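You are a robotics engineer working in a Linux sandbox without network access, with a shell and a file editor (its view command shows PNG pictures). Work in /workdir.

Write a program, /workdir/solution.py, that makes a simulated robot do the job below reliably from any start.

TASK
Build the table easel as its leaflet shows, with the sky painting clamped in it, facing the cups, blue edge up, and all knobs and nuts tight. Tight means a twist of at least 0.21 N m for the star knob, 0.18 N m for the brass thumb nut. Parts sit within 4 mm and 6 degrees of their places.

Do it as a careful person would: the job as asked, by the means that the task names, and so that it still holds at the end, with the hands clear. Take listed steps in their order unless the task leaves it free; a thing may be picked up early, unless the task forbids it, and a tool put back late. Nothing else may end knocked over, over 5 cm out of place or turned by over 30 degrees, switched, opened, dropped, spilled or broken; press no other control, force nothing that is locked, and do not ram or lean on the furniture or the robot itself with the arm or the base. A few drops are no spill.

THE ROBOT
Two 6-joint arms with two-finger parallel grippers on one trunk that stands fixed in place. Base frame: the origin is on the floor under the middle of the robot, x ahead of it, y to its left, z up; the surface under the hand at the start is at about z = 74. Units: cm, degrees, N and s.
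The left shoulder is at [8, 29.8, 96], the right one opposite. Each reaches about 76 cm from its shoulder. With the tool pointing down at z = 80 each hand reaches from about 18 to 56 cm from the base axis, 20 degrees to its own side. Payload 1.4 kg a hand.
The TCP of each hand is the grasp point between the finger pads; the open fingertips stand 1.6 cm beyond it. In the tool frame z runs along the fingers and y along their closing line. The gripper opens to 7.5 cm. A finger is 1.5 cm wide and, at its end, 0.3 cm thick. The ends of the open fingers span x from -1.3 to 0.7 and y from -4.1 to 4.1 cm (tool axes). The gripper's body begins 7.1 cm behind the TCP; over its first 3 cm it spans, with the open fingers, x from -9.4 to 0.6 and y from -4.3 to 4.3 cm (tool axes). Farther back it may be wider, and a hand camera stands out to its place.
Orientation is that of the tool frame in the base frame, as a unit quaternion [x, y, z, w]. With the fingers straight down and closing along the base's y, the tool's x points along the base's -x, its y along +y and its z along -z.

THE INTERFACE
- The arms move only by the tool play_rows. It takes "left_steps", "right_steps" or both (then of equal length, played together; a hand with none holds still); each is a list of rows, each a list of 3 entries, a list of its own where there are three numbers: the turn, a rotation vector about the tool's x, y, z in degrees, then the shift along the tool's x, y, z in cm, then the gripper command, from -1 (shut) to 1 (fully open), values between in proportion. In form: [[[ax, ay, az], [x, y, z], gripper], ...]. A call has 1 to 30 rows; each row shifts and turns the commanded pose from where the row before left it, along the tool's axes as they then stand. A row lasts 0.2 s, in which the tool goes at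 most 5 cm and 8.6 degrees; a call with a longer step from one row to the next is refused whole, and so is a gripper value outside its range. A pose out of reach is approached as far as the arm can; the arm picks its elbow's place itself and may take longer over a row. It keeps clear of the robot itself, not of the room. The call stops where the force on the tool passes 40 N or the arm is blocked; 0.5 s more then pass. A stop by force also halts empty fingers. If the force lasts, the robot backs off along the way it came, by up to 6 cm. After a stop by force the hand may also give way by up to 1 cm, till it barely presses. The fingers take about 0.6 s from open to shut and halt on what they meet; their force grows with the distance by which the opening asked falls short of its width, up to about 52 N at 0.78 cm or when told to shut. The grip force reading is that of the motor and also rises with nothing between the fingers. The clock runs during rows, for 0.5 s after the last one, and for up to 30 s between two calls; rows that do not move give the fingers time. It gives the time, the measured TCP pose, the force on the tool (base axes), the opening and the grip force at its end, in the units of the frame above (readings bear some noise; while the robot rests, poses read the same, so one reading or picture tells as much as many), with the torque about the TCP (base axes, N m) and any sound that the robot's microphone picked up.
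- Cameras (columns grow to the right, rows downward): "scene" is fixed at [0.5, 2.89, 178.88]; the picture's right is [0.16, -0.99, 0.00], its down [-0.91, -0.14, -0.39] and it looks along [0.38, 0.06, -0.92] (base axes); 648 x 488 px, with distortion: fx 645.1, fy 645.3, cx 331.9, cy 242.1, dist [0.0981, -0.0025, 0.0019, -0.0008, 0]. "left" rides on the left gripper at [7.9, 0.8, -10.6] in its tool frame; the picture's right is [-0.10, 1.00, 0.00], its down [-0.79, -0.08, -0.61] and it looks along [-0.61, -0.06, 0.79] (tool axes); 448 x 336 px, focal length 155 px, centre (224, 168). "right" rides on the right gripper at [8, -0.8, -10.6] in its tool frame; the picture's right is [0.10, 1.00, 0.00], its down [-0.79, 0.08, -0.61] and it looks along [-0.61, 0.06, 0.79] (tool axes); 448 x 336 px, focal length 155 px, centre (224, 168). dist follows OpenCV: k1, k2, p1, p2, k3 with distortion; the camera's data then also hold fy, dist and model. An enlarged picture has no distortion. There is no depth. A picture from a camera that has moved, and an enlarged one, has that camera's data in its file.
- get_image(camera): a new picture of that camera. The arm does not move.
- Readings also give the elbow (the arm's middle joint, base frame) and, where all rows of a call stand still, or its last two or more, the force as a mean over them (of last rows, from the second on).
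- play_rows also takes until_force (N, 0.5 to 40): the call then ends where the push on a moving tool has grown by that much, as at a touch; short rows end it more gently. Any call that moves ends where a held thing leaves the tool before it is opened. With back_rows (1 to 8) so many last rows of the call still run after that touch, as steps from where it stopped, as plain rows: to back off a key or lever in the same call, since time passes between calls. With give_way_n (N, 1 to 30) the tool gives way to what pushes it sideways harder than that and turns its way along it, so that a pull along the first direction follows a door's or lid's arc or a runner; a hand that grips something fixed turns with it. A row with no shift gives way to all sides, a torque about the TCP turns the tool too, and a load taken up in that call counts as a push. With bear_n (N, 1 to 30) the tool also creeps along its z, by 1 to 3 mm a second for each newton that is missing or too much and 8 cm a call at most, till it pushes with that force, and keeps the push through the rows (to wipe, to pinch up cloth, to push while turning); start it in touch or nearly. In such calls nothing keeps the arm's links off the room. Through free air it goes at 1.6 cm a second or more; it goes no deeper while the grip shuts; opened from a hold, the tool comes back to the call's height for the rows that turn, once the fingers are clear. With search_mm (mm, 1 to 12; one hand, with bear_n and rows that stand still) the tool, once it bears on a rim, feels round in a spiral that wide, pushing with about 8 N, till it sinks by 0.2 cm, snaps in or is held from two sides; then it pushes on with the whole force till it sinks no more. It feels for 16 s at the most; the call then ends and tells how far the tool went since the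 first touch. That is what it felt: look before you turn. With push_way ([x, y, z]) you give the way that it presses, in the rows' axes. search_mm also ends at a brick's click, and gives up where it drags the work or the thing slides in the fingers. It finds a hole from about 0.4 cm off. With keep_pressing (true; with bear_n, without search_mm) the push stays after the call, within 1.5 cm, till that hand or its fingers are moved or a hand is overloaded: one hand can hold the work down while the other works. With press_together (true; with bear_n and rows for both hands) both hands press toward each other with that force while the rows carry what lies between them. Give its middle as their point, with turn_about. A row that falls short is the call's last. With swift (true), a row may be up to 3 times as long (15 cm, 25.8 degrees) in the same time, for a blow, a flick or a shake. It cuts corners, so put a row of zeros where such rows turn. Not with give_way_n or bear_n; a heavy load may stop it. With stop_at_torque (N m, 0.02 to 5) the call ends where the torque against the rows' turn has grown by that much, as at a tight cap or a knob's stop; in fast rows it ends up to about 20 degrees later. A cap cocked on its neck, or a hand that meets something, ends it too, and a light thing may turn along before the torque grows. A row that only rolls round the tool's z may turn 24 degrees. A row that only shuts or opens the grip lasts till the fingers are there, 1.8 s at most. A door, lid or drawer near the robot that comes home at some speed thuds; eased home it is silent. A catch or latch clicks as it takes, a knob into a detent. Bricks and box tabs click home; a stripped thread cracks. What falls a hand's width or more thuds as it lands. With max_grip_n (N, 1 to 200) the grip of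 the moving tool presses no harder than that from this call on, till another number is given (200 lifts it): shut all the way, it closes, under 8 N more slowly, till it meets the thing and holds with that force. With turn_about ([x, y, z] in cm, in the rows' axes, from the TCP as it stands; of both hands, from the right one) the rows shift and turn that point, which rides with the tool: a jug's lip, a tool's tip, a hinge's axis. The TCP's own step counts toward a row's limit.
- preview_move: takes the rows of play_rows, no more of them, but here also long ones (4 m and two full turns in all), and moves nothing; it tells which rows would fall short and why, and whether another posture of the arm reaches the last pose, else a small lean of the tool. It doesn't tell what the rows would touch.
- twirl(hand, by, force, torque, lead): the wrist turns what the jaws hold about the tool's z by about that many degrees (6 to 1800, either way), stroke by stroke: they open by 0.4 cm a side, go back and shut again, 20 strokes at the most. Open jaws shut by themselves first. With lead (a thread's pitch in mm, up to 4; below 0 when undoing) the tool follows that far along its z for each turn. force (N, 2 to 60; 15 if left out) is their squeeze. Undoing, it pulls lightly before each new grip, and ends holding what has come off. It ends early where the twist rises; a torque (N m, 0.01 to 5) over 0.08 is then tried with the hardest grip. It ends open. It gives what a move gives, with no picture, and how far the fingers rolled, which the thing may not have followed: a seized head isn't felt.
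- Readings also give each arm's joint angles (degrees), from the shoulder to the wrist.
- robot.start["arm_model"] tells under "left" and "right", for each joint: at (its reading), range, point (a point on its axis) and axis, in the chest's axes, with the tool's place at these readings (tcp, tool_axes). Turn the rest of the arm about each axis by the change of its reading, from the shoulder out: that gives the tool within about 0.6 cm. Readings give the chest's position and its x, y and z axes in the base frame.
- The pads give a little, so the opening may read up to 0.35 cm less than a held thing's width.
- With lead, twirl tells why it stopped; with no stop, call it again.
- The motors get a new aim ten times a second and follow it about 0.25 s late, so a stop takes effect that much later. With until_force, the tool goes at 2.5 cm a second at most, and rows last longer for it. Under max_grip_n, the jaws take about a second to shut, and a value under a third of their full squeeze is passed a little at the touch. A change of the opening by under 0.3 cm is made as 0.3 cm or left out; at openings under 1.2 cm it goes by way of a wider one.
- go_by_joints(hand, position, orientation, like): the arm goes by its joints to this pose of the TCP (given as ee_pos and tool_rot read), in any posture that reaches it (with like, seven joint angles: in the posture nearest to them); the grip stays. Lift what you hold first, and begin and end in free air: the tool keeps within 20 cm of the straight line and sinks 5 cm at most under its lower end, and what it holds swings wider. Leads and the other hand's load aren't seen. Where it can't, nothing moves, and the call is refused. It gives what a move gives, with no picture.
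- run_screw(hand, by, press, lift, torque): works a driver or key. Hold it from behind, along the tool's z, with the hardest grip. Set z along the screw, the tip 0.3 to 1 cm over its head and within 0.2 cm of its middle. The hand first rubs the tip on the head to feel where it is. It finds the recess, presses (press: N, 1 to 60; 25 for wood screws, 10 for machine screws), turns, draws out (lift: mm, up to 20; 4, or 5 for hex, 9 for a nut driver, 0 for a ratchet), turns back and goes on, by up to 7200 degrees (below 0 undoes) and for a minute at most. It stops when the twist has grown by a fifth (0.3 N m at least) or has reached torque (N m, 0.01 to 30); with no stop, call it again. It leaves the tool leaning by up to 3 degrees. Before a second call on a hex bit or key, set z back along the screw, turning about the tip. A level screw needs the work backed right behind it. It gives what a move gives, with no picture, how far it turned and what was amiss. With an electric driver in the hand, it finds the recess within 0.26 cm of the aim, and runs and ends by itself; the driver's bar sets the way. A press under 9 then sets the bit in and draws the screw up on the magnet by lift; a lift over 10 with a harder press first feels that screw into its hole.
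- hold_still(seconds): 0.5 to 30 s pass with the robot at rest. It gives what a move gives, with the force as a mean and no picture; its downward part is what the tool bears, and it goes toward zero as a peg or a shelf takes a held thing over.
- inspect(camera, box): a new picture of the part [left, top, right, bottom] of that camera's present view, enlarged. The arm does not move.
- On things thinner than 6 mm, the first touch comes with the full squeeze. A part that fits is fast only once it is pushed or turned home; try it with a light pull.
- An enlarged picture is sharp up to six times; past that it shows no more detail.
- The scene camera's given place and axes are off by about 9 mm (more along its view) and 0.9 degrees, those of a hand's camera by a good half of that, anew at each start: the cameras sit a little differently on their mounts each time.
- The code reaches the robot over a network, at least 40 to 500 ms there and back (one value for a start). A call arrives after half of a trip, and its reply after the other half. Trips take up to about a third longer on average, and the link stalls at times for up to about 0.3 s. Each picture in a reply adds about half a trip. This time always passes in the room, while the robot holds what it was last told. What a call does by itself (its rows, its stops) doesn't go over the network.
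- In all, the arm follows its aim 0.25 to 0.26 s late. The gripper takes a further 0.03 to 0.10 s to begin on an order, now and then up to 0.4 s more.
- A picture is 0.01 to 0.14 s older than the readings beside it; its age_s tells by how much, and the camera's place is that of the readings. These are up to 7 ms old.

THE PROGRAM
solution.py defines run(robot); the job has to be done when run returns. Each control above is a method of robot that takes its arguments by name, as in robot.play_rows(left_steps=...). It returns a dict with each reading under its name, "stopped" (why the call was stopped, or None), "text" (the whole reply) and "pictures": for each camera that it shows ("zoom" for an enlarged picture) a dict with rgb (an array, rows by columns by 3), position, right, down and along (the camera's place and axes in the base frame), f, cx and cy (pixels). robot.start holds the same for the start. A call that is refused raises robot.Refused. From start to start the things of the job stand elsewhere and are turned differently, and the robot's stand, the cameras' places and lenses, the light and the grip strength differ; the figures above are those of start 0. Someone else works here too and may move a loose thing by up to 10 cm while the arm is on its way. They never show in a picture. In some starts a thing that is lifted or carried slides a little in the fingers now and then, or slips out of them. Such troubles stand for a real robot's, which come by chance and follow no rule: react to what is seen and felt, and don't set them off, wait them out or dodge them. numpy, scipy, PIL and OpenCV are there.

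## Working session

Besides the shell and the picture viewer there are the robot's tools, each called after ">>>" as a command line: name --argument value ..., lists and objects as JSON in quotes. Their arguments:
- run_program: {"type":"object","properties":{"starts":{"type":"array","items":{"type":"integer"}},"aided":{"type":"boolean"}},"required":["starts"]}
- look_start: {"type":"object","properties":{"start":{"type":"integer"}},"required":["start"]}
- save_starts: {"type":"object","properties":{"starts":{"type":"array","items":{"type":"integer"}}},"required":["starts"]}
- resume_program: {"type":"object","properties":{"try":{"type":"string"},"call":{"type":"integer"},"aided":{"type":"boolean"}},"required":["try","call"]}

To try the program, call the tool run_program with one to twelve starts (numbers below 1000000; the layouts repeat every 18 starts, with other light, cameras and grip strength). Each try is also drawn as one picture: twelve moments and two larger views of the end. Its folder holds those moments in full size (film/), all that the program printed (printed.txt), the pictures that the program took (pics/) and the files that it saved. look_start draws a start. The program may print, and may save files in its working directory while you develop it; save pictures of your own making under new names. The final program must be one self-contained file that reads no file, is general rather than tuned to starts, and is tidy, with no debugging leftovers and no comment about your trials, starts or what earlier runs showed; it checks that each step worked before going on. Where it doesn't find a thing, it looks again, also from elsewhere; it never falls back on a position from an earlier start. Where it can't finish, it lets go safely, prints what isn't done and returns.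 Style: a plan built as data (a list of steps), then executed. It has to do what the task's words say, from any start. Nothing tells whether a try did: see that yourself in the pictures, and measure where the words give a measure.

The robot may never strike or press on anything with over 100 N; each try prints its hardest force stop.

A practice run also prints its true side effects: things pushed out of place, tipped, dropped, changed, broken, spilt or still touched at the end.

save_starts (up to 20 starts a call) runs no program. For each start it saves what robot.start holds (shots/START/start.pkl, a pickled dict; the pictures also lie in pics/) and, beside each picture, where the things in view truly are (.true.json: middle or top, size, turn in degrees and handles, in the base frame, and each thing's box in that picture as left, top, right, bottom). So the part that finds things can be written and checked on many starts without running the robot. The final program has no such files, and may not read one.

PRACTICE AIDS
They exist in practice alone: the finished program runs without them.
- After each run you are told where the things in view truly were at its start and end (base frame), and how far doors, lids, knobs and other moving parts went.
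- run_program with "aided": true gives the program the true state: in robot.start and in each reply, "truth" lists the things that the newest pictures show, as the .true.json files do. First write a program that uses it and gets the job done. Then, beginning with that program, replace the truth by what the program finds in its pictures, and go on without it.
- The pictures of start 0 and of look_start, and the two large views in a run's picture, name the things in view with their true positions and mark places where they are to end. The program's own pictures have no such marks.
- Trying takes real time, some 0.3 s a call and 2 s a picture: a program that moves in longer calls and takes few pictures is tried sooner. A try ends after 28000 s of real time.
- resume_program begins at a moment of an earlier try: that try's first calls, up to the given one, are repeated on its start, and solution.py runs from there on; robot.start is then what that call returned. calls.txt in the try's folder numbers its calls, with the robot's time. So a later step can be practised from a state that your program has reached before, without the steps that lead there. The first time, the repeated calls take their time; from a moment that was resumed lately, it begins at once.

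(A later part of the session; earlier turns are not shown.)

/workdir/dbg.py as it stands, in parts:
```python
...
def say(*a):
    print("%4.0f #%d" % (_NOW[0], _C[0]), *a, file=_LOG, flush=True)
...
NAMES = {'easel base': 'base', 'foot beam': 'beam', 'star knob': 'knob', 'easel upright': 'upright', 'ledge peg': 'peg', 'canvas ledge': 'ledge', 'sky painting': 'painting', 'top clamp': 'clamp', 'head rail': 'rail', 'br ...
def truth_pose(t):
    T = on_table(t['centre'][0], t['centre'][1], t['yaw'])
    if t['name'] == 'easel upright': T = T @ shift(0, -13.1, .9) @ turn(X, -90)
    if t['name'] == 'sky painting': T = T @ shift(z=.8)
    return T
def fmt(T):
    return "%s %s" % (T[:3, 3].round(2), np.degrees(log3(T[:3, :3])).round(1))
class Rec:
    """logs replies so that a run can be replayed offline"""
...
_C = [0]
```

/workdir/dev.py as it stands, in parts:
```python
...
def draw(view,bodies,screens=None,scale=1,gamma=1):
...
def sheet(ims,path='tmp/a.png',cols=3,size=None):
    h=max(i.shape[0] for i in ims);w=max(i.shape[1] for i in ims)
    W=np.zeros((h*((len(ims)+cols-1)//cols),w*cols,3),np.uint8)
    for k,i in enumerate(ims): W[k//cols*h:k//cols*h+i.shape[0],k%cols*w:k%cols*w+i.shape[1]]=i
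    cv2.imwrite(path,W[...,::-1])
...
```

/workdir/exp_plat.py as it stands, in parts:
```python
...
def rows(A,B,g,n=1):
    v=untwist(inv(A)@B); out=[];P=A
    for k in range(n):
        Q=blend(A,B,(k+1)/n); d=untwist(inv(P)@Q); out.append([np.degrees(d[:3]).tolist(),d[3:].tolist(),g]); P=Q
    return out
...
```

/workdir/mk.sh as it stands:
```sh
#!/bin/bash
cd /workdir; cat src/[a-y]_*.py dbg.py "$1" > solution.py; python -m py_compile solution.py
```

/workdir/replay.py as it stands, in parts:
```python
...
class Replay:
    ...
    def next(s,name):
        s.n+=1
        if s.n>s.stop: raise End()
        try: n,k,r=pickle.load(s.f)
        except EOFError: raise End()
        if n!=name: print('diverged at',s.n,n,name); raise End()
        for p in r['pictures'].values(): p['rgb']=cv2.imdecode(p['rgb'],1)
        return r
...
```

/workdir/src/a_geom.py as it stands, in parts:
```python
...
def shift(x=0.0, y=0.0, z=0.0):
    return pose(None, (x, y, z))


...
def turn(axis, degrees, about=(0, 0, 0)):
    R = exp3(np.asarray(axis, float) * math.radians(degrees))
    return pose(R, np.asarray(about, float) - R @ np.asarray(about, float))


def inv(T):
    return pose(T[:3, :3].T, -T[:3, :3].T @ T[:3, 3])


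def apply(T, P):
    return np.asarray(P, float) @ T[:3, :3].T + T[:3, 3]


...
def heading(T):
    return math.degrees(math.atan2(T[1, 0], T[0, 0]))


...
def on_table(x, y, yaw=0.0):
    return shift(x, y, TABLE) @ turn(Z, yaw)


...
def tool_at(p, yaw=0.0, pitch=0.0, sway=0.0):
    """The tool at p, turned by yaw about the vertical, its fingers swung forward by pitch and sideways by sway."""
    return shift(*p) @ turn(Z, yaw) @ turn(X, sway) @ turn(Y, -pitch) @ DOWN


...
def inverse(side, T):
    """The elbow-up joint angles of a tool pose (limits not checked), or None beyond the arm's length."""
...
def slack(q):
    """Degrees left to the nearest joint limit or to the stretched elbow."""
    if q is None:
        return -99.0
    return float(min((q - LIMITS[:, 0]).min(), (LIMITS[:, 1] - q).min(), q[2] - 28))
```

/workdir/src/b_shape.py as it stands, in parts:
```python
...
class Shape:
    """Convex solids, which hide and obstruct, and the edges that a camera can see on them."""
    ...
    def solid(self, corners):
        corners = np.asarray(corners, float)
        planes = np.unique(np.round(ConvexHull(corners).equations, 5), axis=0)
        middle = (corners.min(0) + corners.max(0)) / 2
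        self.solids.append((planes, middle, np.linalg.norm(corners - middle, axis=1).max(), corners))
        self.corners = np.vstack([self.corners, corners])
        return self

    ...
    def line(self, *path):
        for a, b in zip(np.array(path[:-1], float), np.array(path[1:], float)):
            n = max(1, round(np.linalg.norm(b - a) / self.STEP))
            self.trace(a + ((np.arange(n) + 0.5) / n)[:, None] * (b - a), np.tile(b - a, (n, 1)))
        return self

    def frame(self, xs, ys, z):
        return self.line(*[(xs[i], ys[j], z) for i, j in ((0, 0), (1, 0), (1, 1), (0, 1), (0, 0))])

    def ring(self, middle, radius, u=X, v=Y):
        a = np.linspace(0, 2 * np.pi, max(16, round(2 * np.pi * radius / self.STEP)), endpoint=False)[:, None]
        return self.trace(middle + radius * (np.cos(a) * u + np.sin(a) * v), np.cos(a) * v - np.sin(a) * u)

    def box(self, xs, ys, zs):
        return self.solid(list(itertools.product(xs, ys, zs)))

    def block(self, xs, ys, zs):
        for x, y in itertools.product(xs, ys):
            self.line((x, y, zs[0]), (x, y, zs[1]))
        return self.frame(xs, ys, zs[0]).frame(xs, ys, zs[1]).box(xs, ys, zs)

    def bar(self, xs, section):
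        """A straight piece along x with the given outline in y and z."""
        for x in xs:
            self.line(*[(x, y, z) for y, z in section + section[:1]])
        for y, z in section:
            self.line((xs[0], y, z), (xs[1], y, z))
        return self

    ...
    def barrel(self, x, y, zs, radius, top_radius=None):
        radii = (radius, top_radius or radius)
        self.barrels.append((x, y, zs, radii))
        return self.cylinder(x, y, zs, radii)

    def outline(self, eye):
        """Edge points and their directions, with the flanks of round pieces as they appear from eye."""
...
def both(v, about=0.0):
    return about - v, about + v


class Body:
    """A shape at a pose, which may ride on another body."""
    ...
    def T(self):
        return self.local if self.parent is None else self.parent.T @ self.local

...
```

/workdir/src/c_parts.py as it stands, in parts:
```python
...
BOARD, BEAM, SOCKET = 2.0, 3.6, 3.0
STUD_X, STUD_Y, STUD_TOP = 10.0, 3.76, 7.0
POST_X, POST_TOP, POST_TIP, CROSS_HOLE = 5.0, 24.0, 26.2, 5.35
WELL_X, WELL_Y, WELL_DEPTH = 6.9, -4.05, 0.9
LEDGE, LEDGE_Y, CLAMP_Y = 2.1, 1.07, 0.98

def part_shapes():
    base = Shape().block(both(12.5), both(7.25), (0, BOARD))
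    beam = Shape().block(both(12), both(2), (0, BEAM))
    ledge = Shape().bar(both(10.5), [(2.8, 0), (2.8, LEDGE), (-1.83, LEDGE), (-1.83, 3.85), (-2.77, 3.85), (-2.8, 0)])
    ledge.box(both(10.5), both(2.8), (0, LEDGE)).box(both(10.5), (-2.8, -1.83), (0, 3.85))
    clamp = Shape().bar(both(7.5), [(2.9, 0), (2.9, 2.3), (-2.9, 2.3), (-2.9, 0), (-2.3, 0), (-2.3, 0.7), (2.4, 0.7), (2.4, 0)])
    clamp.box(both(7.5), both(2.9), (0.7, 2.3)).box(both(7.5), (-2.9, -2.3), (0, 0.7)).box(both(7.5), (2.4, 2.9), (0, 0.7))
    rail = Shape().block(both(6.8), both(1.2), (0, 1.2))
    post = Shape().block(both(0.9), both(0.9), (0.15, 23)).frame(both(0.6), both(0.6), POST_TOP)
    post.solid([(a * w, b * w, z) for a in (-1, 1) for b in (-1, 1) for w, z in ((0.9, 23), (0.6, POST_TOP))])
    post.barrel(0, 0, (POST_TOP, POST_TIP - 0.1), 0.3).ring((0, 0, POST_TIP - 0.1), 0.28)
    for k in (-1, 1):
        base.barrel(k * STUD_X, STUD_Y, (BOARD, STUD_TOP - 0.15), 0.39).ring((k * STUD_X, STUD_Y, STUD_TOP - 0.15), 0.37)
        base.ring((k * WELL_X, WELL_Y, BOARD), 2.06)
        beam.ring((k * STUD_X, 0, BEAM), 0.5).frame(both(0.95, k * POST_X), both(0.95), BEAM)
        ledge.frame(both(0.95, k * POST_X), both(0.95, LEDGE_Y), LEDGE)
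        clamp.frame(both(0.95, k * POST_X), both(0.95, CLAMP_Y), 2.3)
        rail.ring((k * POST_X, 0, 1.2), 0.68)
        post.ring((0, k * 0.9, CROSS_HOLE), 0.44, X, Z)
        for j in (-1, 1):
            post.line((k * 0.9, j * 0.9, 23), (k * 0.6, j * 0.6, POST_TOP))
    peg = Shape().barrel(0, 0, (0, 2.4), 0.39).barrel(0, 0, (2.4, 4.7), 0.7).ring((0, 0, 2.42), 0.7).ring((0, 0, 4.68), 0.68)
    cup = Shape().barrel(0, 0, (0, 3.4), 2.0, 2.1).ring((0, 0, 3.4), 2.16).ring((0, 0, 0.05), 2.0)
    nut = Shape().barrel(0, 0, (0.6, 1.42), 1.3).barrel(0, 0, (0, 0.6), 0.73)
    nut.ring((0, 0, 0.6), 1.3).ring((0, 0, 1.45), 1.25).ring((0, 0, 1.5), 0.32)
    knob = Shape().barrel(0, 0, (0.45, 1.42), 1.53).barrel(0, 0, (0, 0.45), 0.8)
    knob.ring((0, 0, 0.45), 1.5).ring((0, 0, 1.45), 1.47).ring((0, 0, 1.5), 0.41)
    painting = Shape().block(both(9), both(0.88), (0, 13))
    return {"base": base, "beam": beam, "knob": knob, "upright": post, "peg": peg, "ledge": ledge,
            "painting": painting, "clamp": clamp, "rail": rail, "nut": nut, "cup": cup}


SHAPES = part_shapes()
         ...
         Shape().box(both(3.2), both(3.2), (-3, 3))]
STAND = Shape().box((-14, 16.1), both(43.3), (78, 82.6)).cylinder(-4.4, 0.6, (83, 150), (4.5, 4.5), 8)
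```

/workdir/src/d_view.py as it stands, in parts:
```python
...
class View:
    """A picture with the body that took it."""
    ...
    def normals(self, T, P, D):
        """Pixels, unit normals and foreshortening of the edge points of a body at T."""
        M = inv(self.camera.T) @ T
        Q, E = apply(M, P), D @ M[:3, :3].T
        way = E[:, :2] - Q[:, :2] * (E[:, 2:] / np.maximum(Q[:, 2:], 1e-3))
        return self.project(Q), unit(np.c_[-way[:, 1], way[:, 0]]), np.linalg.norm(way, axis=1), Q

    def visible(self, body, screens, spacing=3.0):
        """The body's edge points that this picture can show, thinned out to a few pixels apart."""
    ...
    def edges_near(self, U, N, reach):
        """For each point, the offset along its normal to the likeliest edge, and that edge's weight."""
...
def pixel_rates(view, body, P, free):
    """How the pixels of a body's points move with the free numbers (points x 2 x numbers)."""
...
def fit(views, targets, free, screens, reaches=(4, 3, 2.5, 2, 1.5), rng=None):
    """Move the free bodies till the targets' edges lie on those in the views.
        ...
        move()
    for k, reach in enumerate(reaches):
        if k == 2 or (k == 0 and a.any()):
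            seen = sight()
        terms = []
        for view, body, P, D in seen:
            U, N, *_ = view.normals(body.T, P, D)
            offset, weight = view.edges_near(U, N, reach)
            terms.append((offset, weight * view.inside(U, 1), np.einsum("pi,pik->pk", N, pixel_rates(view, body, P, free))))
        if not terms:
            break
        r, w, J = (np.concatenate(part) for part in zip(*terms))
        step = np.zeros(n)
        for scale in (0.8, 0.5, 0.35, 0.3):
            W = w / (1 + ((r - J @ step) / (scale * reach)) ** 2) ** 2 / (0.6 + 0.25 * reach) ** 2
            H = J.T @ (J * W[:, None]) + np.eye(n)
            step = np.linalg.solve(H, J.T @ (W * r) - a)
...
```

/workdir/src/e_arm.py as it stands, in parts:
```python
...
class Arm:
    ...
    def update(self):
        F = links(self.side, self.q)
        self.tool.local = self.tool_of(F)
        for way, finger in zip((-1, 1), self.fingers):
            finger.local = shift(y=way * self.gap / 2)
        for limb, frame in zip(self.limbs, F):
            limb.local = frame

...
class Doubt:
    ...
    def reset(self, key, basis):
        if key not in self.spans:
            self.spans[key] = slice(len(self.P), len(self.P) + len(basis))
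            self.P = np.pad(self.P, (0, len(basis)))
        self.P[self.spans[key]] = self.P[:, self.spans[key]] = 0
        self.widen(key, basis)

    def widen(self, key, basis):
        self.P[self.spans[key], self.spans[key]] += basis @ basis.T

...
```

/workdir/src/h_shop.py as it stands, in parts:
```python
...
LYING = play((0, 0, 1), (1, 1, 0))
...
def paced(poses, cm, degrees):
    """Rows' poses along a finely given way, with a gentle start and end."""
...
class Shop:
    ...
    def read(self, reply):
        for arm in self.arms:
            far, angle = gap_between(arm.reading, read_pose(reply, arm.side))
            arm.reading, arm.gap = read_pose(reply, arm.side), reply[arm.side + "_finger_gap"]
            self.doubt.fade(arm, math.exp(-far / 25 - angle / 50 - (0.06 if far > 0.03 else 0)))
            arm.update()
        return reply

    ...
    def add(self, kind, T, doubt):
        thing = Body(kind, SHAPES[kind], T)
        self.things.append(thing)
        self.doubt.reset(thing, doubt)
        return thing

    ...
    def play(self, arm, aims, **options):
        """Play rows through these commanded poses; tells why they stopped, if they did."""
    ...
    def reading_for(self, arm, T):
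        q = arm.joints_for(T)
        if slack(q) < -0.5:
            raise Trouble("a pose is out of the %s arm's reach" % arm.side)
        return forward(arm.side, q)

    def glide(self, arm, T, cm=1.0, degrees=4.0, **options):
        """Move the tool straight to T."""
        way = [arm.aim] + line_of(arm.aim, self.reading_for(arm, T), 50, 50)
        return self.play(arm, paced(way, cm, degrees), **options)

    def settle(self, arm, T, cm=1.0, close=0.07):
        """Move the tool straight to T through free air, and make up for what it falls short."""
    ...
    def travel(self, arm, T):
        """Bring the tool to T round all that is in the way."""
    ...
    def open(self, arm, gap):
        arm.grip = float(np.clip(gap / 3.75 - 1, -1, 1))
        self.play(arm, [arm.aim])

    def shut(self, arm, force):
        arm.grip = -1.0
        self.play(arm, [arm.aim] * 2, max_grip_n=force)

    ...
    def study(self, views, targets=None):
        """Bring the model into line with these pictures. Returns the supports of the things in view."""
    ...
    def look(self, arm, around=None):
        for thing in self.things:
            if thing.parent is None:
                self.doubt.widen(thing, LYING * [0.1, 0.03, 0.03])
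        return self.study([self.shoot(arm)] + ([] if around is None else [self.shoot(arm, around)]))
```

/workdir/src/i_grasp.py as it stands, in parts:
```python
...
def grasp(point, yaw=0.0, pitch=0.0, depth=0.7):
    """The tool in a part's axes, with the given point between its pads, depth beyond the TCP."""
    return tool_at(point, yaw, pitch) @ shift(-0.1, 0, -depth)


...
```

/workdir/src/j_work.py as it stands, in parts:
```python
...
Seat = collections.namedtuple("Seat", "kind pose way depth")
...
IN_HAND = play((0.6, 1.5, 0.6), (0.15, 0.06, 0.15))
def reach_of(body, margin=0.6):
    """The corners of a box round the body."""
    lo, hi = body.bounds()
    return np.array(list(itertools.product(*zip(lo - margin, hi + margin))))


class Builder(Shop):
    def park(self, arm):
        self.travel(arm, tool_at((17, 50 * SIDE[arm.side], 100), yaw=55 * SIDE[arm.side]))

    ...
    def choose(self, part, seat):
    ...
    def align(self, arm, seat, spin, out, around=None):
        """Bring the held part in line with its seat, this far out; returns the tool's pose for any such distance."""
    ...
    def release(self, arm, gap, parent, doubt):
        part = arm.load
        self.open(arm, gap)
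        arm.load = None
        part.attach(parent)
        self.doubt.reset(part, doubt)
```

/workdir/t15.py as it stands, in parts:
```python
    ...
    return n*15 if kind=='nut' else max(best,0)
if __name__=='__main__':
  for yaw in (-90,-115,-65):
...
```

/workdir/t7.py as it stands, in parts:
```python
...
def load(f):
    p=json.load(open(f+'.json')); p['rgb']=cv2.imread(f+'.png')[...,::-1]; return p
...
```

```bash
cd /workdir; sed -i 's/both(43.3), (78, 82.6))/both(43.3), (78, 85.9))/' src/c_parts.py; grep -v "  play" runs/017_start12/log.txt | cut -c1-60 | grep -v study | tail; python - <<'E'
exec(open('dev.py').read())
O=pickle.load(open('runs/017_start12/out.pkl','rb'))
print([(i,o['kind'],o['yaw'],o['pitch']) for i,o in enumerate(O)])
sheet([o['views'][1][0] for o in O],cols=5)
E
```

```text
  83 #52 no clamp 50 0
  88 #55 no clamp 0 0
 126 #79 no peg 30 15
 126 #79 no peg 30 45
[(0, 'base', 0, 10), (1, 'base', 0, 40), (2, 'base', -70, 10), (3, 'base', -70, 40), (4, 'base', -70, 10), (5, 'base', -70, 40), (6, 'nut', -10, 5), (7, 'nut', -10, 35), (8, 'nut', -40, 5), (9, 'nut', -40, 35), (10, 'clamp', 90, 0), (11, 'clamp', 90, 40), (12, 'clamp', 50, 40), (13, 'clamp', 0, 40), (14, 'rail', 90, -20), (15, 'rail', 90, 15), (16, 'rail', 60, -20), (17, 'rail', 60, 15), (18, 'cup', 20, -20), (19, 'cup', 20, 15), (20, 'cup', 20, 45), (21, 'painting', 0, 10), (22, 'painting', 0, 45), (23, 'painting', 60, 10), (24, 'painting', 60, 45)]
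```

View /workdir/tmp/a.png

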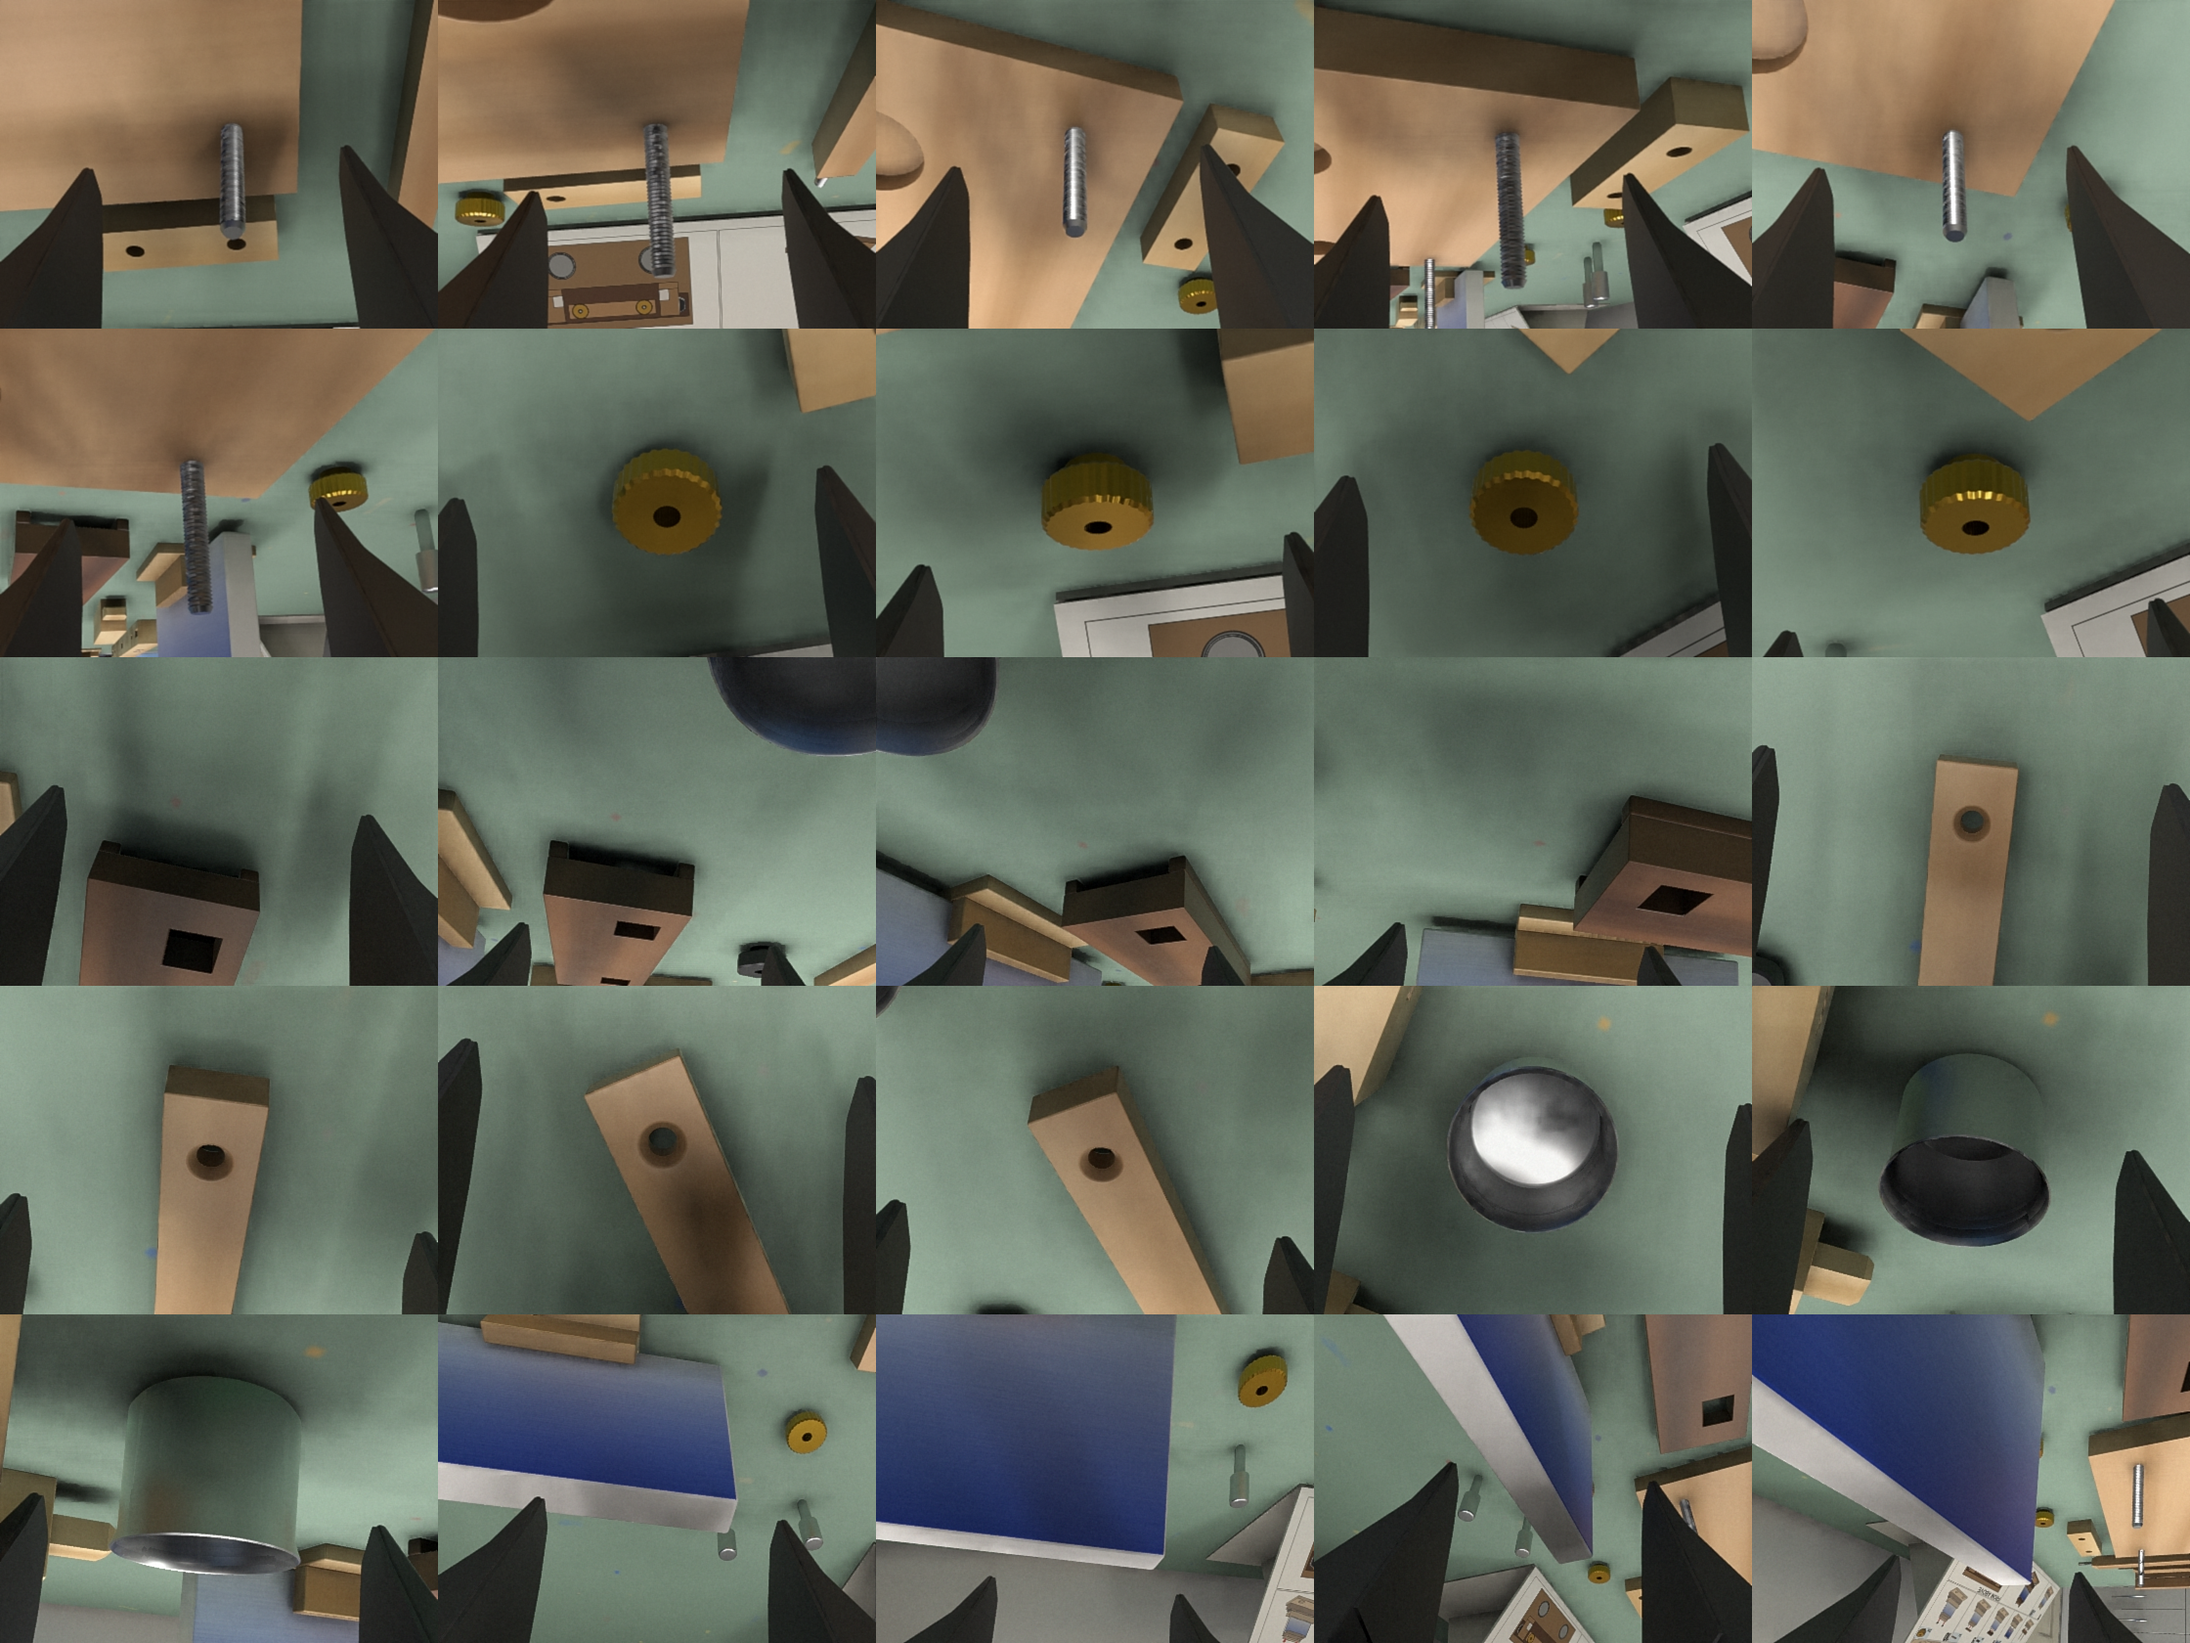

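```bash
cd /workdir; cat > dimfit.py <<'E'
exec(open('dev.py').read())
from scipy.optimize import least_squares
def mk(o,k,cam):
    rgb,f,c=o['views'][k]; return View(dict(rgb=rgb,f=f[0],cx=c[0]+.5,cy=c[1]+.5),cam)
O=pickle.load(open('runs/016_start12/out.pkl','rb'))+pickle.load(open('runs/017_start12/out.pkl','rb'))
O=[o for i,o in enumerate(O) if i not in (1,7)]
for o in O:
    if o['kind']=='clamp': o['T']=on_table(40.9,-6.3,82)
D0=dict(base=dict(bt=2.0,sx=10.0,sy=3.76,sr=0.39,cx=6.9,cy=-4.05,cr=2.06,cd=.9,b0=0.0),
 beam=dict(bh=0.5,sx=10.0,ux=5.0,bs=.95,b0=0.0),
 upright=dict(ul=24.0,ut=1.0,uw=0.6,uh=5.35,uhr=0.44,usr=0.3,uc=0.15),
 ledge=dict(lt=2.1,lh=3.9,lw=0.97,ly=1.07,ls=.95,lx=5.0,b0=0.0),
 clamp=dict(kt=.7,kw=0.6,kb=0.6,ky=1.0,ks=.95,kx=5.0),
 rail=dict(rx=5.0,rr=0.68,rh=.35,rd=.8),
 cup=dict(cb=2.0,ct=2.1,cr=2.16,ch=3.38),
 nut=dict(nh=0.6,nr=1.28,nb=0.73,nc=1.38,nt=1.17,ni=0.32),
 knob=dict(gh=0.45,gr=1.53,gb=0.8,gt=1.45,gi=0.41,gc=1.42),
 painting=dict(pt=.88,pl=9.0,ph=13.0))
def shape(kind,d):
    g=type('G',(),d)
    if kind=='base':
        s=Shape().block(both(12.5),both(7.25),(g.b0,g.bt))
        for k in (-1,1): s.barrel(k*g.sx,g.sy,(g.bt,6.85),g.sr).ring((k*g.sx,g.sy,6.85),g.sr-.02).ring((k*g.cx,g.cy,g.bt),g.cr)
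    if kind=='beam':
        s=Shape().block(both(12),both(2),(g.b0,3.6))
        for k in (-1,1): s.ring((k*g.sx,0,3.6),g.bh).frame(both(g.bs,k*g.ux),both(g.bs),3.6)
    if kind=='upright':
        s=Shape().block(both(.9),both(.9),(g.uc,g.ul-g.ut)).frame(both(g.uw),both(g.uw),g.ul).barrel(0,0,(g.ul,26.1),g.usr).ring((0,0,26.1),g.usr-.02)
        s.solid([(a*w,b*w,z) for a in (-1,1) for b in (-1,1) for w,z in ((.9,g.ul-g.ut),(g.uw,g.ul))])
        for a in (-1,1):
            s.ring((0,a*.9,g.uh),g.uhr,X,Z)
            for b in (-1,1): s.line((a*.9,b*.9,g.ul-g.ut),(a*g.uw,b*g.uw,g.ul))
    if kind=='ledge':
        s=Shape().bar(both(10.5),[(2.8,g.b0),(2.8,g.lt),(-2.8+g.lw,g.lt),(-2.8+g.lw,g.lh),(-2.8,g.lh),(-2.8,g.b0)]).box(both(10.5),both(2.8),(0,g.lt)).box(both(10.5),(-2.8,-2.8+g.lw),(0,g.lh))
        for k in (-1,1): s.frame(both(g.ls,k*g.lx),both(g.ls,g.ly),g.lt)
    if kind=='clamp':
        s=Shape().bar(both(7.5), [(2.9, 0), (2.9, 2.3), (-2.9, 2.3), (-2.9, 0), (-2.9+g.kw, 0), (-2.9+g.kw, g.kt), (2.9-g.kb, g.kt), (2.9-g.kb, 0)])
        s.box(both(7.5), both(2.9), (g.kt, 2.3)).box(both(7.5), (-2.9, -2.9+g.kw), (0, g.kt)).box(both(7.5), (2.9-g.kb, 2.9), (0, g.kt))
        for k in (-1,1): s.frame(both(g.ks,k*g.kx),both(g.ks,g.ky),2.3)
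    if kind=='rail':
        s=Shape().block(both(6.8),both(1.2),(0,1.2))
        for k in (-1,1): s.ring((k*g.rx,0,1.2),g.rr)
    if kind=='cup': s=Shape().barrel(0,0,(0,3.3),g.cb,g.ct).ring((0,0,g.ch),g.cr).ring((0,0,0.03),g.cb)
    if kind=='nut': s=Shape().barrel(0,0,(g.nh,g.nc),g.nr).barrel(0,0,(0,g.nh),g.nb).ring((0,0,g.nh),g.nr).ring((0,0,g.nc),g.nr).ring((0,0,1.5),g.ni)
    if kind=='knob': s=Shape().barrel(0,0,(g.gh,g.gc),g.gr).barrel(0,0,(0,g.gh),g.gb).ring((0,0,g.gh),g.gr).ring((0,0,1.5),g.gt).ring((0,0,1.5),g.gi)
    if kind=='painting': s=Shape().block(both(g.pl),both(g.pt),(0,g.ph))
    return s
def fitkind(kind,rounds=4):
    d=dict(D0[kind]); names=list(d); items=[]
    for o in O:
        if o['kind']==kind:
            cam=Body('camera',None,o['C']); items.append((cam,[mk(o,0,cam),mk(o,1,cam)],Body(kind,None,o['T']),o['C']))
    step0=Shape.STEP
    for it in range(rounds):
        sh=shape(kind,d); rows=[]
        for n,(cam,views,b,C) in enumerate(items):
            b.shape=sh; cam.local=C
            free={cam:play(.5,.15) if kind!='clamp' else play(1,.4)}
            fit(views,[b],free,[b],rng=np.random.default_rng(0))
            eye=apply(inv(b.T),cam.T[:3,3]); P0,D0_=sh.outline(eye)
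            for v in views:
                P,D=v.visible(b,[b])
                if len(P)<4: continue
                U,N,_,Q=v.normals(b.T,P,D); off,w=v.edges_near(U,N,(6,4,3,2.5)[it]*(1 if v is views[1] else .5))
                idx=[np.flatnonzero((P0==p).all(1))[0] for p in P]
                Jd=[]
                for nm in names:
                    for e in (1e-4,-1e-4):
                        P1,_=shape_cache(kind,d,nm,e).outline(eye)
                        if len(P1)==len(P0): break
                    Jd.append(((v.normals(b.T,P1[idx],D)[0]-U)*N).sum(1)/e if len(P1)==len(P0) else 0*off)
                Jc=np.einsum('pi,pik->pk',N,pixel_rates(v,b,P,free))
                J=np.zeros((len(P),len(names)+6*len(items))); J[:,:len(names)]=np.array(Jd).T; J[:,len(names)+6*n:len(names)+6*n+6]=Jc
                rows.append((J,off,w))
        J,r,w=(np.concatenate(x) for x in zip(*rows)); x=np.zeros(J.shape[1]); prior=np.diag([1/.3**2]*len(names)+[1]*6*len(items))
        for sc in (4,3,2,1.5):
            W=w/(1+((r-J@x)/sc)**2)**2; H=J.T@(J*W[:,None])+prior; x=np.linalg.solve(H,J.T@(W*r))
        for k,nm in enumerate(names): d[nm]+=x[k]
    sd=np.sqrt(np.diag(np.linalg.inv(H)))
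    print(kind,' '.join('%s=%.2f(%.2f)'%(nm,d[nm],sd[k]) for k,nm in enumerate(names)))
    return [draw(v[1],[b]) for cam,v,b,C in items]
_c={}
def shape_cache(kind,d,nm,e):
    key=(kind,tuple(d.values()),nm,e)
    if key not in _c: _c[key]=shape(kind,{**d,nm:d[nm]+e})
    return _c[key]
if __name__=='__main__':
    ims=[]
    for kind in sys.argv[1:] or D0: ims+=fitkind(kind)[-3:]
    sheet(ims,cols=6)
E
time python dimfit.py
```

```text
base bt=1.90(0.01) sx=10.01(0.00) sy=3.75(0.01) sr=0.38(0.00) cx=7.01(0.00) cy=-3.96(0.00) cr=2.12(0.00) cd=0.90(0.30) b0=-0.00(0.01)
beam bh=0.49(0.00) sx=10.02(0.01) ux=4.99(0.01) bs=0.93(0.00) b0=-0.03(0.07)
upright ul=24.01(0.01) ut=0.91(0.01) uw=0.60(0.01) uh=5.32(0.06) uhr=0.40(0.01) usr=0.28(0.00) uc=0.15(0.06)
ledge lt=1.98(0.06) lh=3.74(0.06) lw=1.01(0.00) ly=1.09(0.01) ls=0.93(0.00) lx=5.02(0.01) b0=-0.23(0.07)
clamp kt=0.70(0.01) kw=0.67(0.01) kb=0.65(0.01) ky=1.00(0.01) ks=0.93(0.00) kx=4.99(0.01)
rail rx=5.00(0.01) rr=0.56(0.00) rh=0.35(0.30) rd=0.80(0.30)
cup cb=2.04(0.01) ct=2.07(0.01) cr=2.17(0.01) ch=3.35(0.02)
nut nh=0.60(0.01) nr=1.28(0.01) nb=0.73(0.30) nc=1.39(0.01) nt=1.17(0.30) ni=0.31(0.00)
knob gh=0.48(0.01) gr=1.50(0.01) gb=0.80(0.30) gt=1.47(0.01) gi=0.40(0.01) gc=1.42(0.30)
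painting pt=0.89(0.00) pl=8.93(0.04) ph=12.93(0.05)
real	0m25.092s
user	0m27.026s
sys	0m1.378s
```

```bash
cd /workdir; python - <<'E'
s=open('src/c_parts.py').read()
s=s.replace("STUD_X, STUD_Y, STUD_TOP = 10.0, 3.76, 7.0","STUD_X, STUD_Y, STUD_TOP = 10.0, 3.75, 7.0")
s=s.replace("WELL_X, WELL_Y, WELL_DEPTH = 6.9, -4.05, 0.9","WELL_X, WELL_Y, WELL_DEPTH = 7.0, -4.0, 1.2")
s=s.replace("LEDGE, LEDGE_Y, CLAMP_Y = 2.1, 1.07, 0.98","LEDGE, LEDGE_Y, CLAMP_Y = 2.2, 1.1, 1.0")
s=s.replace("base = Shape().block(both(12.5), both(7.25), (0, BOARD))","base = Shape().block(both(12.5), both(7.25), (0.05, BOARD - 0.03))")
s=s.replace("(-1.83, LEDGE), (-1.83, 3.85), (-2.77, 3.85), (-2.8, 0)]","(-1.8, LEDGE), (-1.8, 3.97), (-2.8, 3.97), (-2.8, 0)]")
s=s.replace(".box(both(10.5), (-2.8, -1.83), (0, 3.85))",".box(both(10.5), (-2.8, -1.8), (0, 3.97))")
s=s.replace("(-2.3, 0), (-2.3, 0.7), (2.4, 0.7), (2.4, 0)]","(-2.25, 0), (-2.25, 0.7), (2.25, 0.7), (2.25, 0)]")
s=s.replace("(-2.9, -2.3), (0, 0.7)).box(both(7.5), (2.4, 2.9), (0, 0.7))","(-2.9, -2.25), (0, 0.7)).box(both(7.5), (2.25, 2.9), (0, 0.7))")
s=s.replace("(0.15, 23))","(0.15, 23.1))").replace("((0.9, 23), (0.6, POST_TOP))","((0.9, 23.1), (0.6, POST_TOP))").replace("j * 0.9, 23)","j * 0.9, 23.1)")
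s=s.replace("base.ring((k * WELL_X, WELL_Y, BOARD), 2.06)","base.ring((k * WELL_X, WELL_Y, BOARD - 0.03), 2.12)")
s=s.replace("both(0.95","both(0.93").replace("1.2), 0.68)","1.2), 0.56)").replace("CROSS_HOLE), 0.44","CROSS_HOLE), 0.41")
s=s.replace("cup = Shape().barrel(0, 0, (0, 3.4), 2.0, 2.1).ring((0, 0, 3.4), 2.16).ring((0, 0, 0.05), 2.0)","cup = Shape().barrel(0, 0, (0, 3.3), 2.04, 2.07).ring((0, 0, 3.36), 2.17).ring((0, 0, 0.03), 2.04)")
s=s.replace("(0.6, 1.42), 1.3)","(0.6, 1.4), 1.28)").replace("nut.ring((0, 0, 0.6), 1.3).ring((0, 0, 1.45), 1.25).ring((0, 0, 1.5), 0.32)","nut.ring((0, 0, 0.6), 1.28).ring((0, 0, 1.4), 1.28).ring((0, 0, 1.5), 0.31)")
s=s.replace("(0.45, 1.42), 1.53).barrel(0, 0, (0, 0.45), 0.8)","(0.48, 1.45), 1.5).barrel(0, 0, (0, 0.48), 0.8)").replace("knob.ring((0, 0, 0.45), 1.5).ring((0, 0, 1.45), 1.47).ring((0, 0, 1.5), 0.41)","knob.ring((0, 0, 0.48), 1.5).ring((0, 0, 1.5), 1.47).ring((0, 0, 1.5), 0.4)")
s=s.replace("block(both(9), both(0.88), (0, 13))","block(both(8.97), both(0.89), (0, 12.97))")
open('src/c_parts.py','w').write(s)
E
cat >> dbg.py <<'E'
import sys, types, os
def _expose():
    m = sys.modules.setdefault(__name__, types.ModuleType(__name__)); m.__dict__.update(globals())
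class _P(pickle.Pickler):
    def persistent_id(self, o):
        if isinstance(o, Shape):
            return next((k for k, s in SHAPES.items() if s is o), None)
        return "robot" if isinstance(o, Rec) else None
    def reducer_override(self, o):
        if isinstance(o, type) and globals().get(o.__name__) is o: return (eval, ("__import__('builtins')._G[%r]" % o.__name__,))
        return NotImplemented
def checkpoint(w, name):
    _P(open("state_%s.pkl" % name, "wb")).dump((_C[0], w)); say("CHECKPOINT", name)
def restore(robot, path):
    import builtins; builtins._G = globals()
    rec = Rec(robot)
    class U(pickle.Unpickler):
        def persistent_load(self, k): return rec if k == "robot" else SHAPES[k]
    _C[0], w = U(open(path, "rb")).load()
    return w
def truths(w, reply=None):
    r = w.robot.get_image(camera="scene")
    return r.get("truth", [])
def setup(robot):
    w = Builder(Rec(robot))
    for t in robot.start["truth"]:
        k = NAMES[t["name"]]
        b = w.add(k, truth_pose(t), LYING * [1, .2, .2])
        if k == "base": w.base = b
    for arm in w.arms:
        w.study([View(robot.start["pictures"][arm.side], arm.camera)], arm.fingers)
    L, R = w.arms
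    w.park(L)
    for p, yaw, pitch in (((33, -14, 99), 0, 0), ((35, -5, 97), 60, 10), ((36, 4, 95), 20, 20), ((30, -18, 97), 80, 20)):
        w.travel(R, tool_at(p, yaw, pitch)); w.look(R)
    w.park(R)
    for p, yaw, pitch in (((33, 18, 95), 0, 0), ((35, 30, 94), -60, 10), ((40, 8, 92), 40, 20), ((40, 15, 92), -80, 30)):
        w.travel(L, tool_at(p, yaw, pitch)); w.look(L)
    return w
E
cat > exp4.py <<'E'
def run(robot):
  try:
    w = setup(robot); L, R = w.arms
    of = lambda k: [t for t in w.things if t.kind == k and t.parent is None]
    seat = Seat("beam", shift(0, STUD_Y, BOARD), Z, STUD_TOP - BOARD)
    part = of("beam")[0]
    c, pick, put = w.choose(part, seat)
    w.pick(part, pick); arm = pick.arm
    spin = inv(w.base.T @ seat.pose) @ put.pose
    w.travel(arm, shift(z=seat.depth + 1.5) @ put.pose @ inv(part.local))
    w.align(arm, seat, spin, seat.depth + 1.5)
    tool = w.align(arm, seat, spin, seat.depth + 0.4)
    w.glide(arm, tool(-0.2), until_force=8)
    say("depth", fmt(inv(w.base.T @ seat.pose @ spin) @ part.T))
    w.release(arm, 5.4, w.base, play((0, 0, .3), .06)); part.local = seat.pose @ spin
    w.glide(arm, shift(z=5) @ arm.tool.T); w.look(arm); say("seated", fmt(part.local))
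    seat = Seat("knob", shift(-STUD_X, STUD_Y, BOARD + BEAM), Z, STUD_TOP - BOARD - BEAM)
    c, pick, put, part = min([w.choose(p, seat) + (p,) for p in of("knob")], key=lambda o: o[0]); say("choose", c, pick.arm.side, fmt(pick.grasp.pose))
    w.pick(part, pick); arm = pick.arm; G = pick.grasp.pose
    ok = [a for a in range(-180, 360, 10) if slack(inverse(arm.side, w.base.T @ seat.pose @ turn(Z, a) @ G)) > 15]
    say(ok)
    a1 = ok[-1]; a0 = a1
    while a0 - 10 in ok: a0 -= 10
    mid = (a0 + a1) / 2; a0, a1 = max(a0, mid - 80), min(a1, mid + 80)
    spin = turn(Z, a1)
    w.travel(arm, shift(z=seat.depth + 2) @ w.base.T @ seat.pose @ spin @ inv(part.local))
    w.align(arm, seat, spin, seat.depth + 2, lambda: reach_of(part, 2.5))
    tool = w.align(arm, seat, spin, seat.depth + 0.4, lambda: reach_of(part, 1.5))
    w.glide(arm, tool(seat.depth - 0.6), 0.3, until_force=5)
    w.look(arm, reach_of(part, 1.5)); h = (inv(w.base.T @ seat.pose) @ part.T)[2, 3]; say("height", h)
    checkpoint(w, "knob")
    for k in range(16):
        S = w.base.T @ seat.pose; h = (inv(S) @ part.T)[2, 3]
        aims = [w.reading_for(arm, S @ shift(z=h - 0.1) @ turn(Z, a) @ inv(part.local)) for a in np.arange(a1, a0 - 1, -5)]
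        stop = w.play(arm, paced([arm.aim] + aims, 2, 7), stop_at_torque=0.3)
        say("stroke", k, stop, fmt(inv(S) @ part.T))
        w.release(arm, 4.4, w.base, play(0, (.03, .03, .15))); part.local = seat.pose @ shift(z=(inv(S) @ part.T)[2, 3])
        w.doubt.widen(w.base, LYING * [2, .3, .3])
        now = heading(inv(S) @ arm.tool.T @ inv(G))
        w.glide(arm, shift(z=1.5) @ arm.tool.T); w.look(arm, reach_of(part, 1.5)); S = w.base.T @ seat.pose; h = (inv(S) @ part.T)[2, 3]
        say("height", h, "base", fmt(w.base.T), [(t["name"], t["centre"], t["yaw"], t["tilt"]) for t in truths(w) if t["name"] in ("star knob", "easel base")])
        if stop and k > 2: break
        now = a0 + (now - a0 + 20) % 360 - 20
        w.play(arm, paced([arm.aim] + [w.reading_for(arm, S @ shift(z=h + 1.5) @ turn(Z, a) @ G) for a in np.linspace(now, a1, 30)], 3, 8))
        w.look(arm, reach_of(part, 1.5))
        w.settle(arm, part.T @ turn(Z, a1) @ G); w.shut(arm, 30)
        part.parent, arm.load, part.local = arm.tool, part, inv(G); w.doubt.reset(part, IN_HAND)
  except Exception:
    say(traceback.format_exc())
E
./mk.sh exp4.py
```

```text
(no output)
```

>>> run_program --starts '[12]' --aided true

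```text
start 12: the program ran to its end; ended at 319 s after 325 calls; force stops 0; side effects: easel knob0 is still touched; picture: runs/018_start12/film.png
truly, at the start (base frame, cm): easel base middle [40.6, 16.6, 77.5], turned -91.0 degrees; foot beam middle [22.0, 17.4, 75.8], turned -90.0 degrees; easel upright middle [41.8, 34.0, 74.9], turned -88.0 degrees; ledge peg middle [60.2, -1.2, 76.4], turned 69.0 degrees; dipper cup middle [25.9, -18.6, 75.7], turned 143.0 degrees; easel upright middle [35.6, 38.2, 74.9], turned -90.0 degrees; ledge peg middle [58.4, 4.7, 76.4], turned -95.0 degrees; dipper cup middle [36.3, -25.4, 75.7], turned 110.0 degrees; canvas ledge middle [35.6, 43.6, 76.0], turned 0.0 degrees; sky painting middle [49.1, -12.6, 81.3], turned -92.0 degrees; top clamp middle [39.5, -11.3, 75.1], turned 82.0 degrees; head rail middle [24.4, -5.4, 74.6], turned -92.0 degrees; star knob middle [31.4, -3.9, 74.7], turned 71.0 degrees; brass thumb nut middle [55.0, 15.6, 74.7], turned 171.0 degrees; star knob middle [29.3, 17.0, 74.7], turned 69.0 degrees; brass thumb nut middle [52.1, 2.7, 74.7], turned 126.0 degrees
truly, at the end (base frame, cm): easel base middle [40.6, 16.7, 77.5], turned -91.0 degrees; foot beam middle [44.3, 16.7, 77.8], turned -91.0 degrees; easel upright middle [41.8, 34.0, 74.9], turned -88.0 degrees; ledge peg middle [60.2, -1.2, 76.4], turned 69.0 degrees; dipper cup middle [25.9, -18.6, 75.7], turned 143.0 degrees; easel upright middle [35.6, 38.2, 74.9], turned -90.0 degrees; ledge peg middle [58.4, 4.7, 76.4], turned -95.0 degrees; dipper cup middle [36.3, -25.4, 75.7], turned 110.0 degrees; canvas ledge middle [35.6, 43.6, 76.0], turned 0.0 degrees; sky painting middle [49.1, -12.6, 81.3], turned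 -92.0 degrees; top clamp middle [39.5, -11.3, 75.1], turned 82.0 degrees; head rail middle [24.4, -5.4, 74.6], turned -92.0 degrees; star knob middle [44.6, 26.6, 81.0], turned -132.0 degrees; brass thumb nut middle [55.0, 15.6, 74.7], turned 171.0 degrees; star knob middle [29.3, 17.0, 74.7], turned 69.0 degrees; brass thumb nut middle [52.1, 2.7, 74.7], turned 126.0 degrees
```

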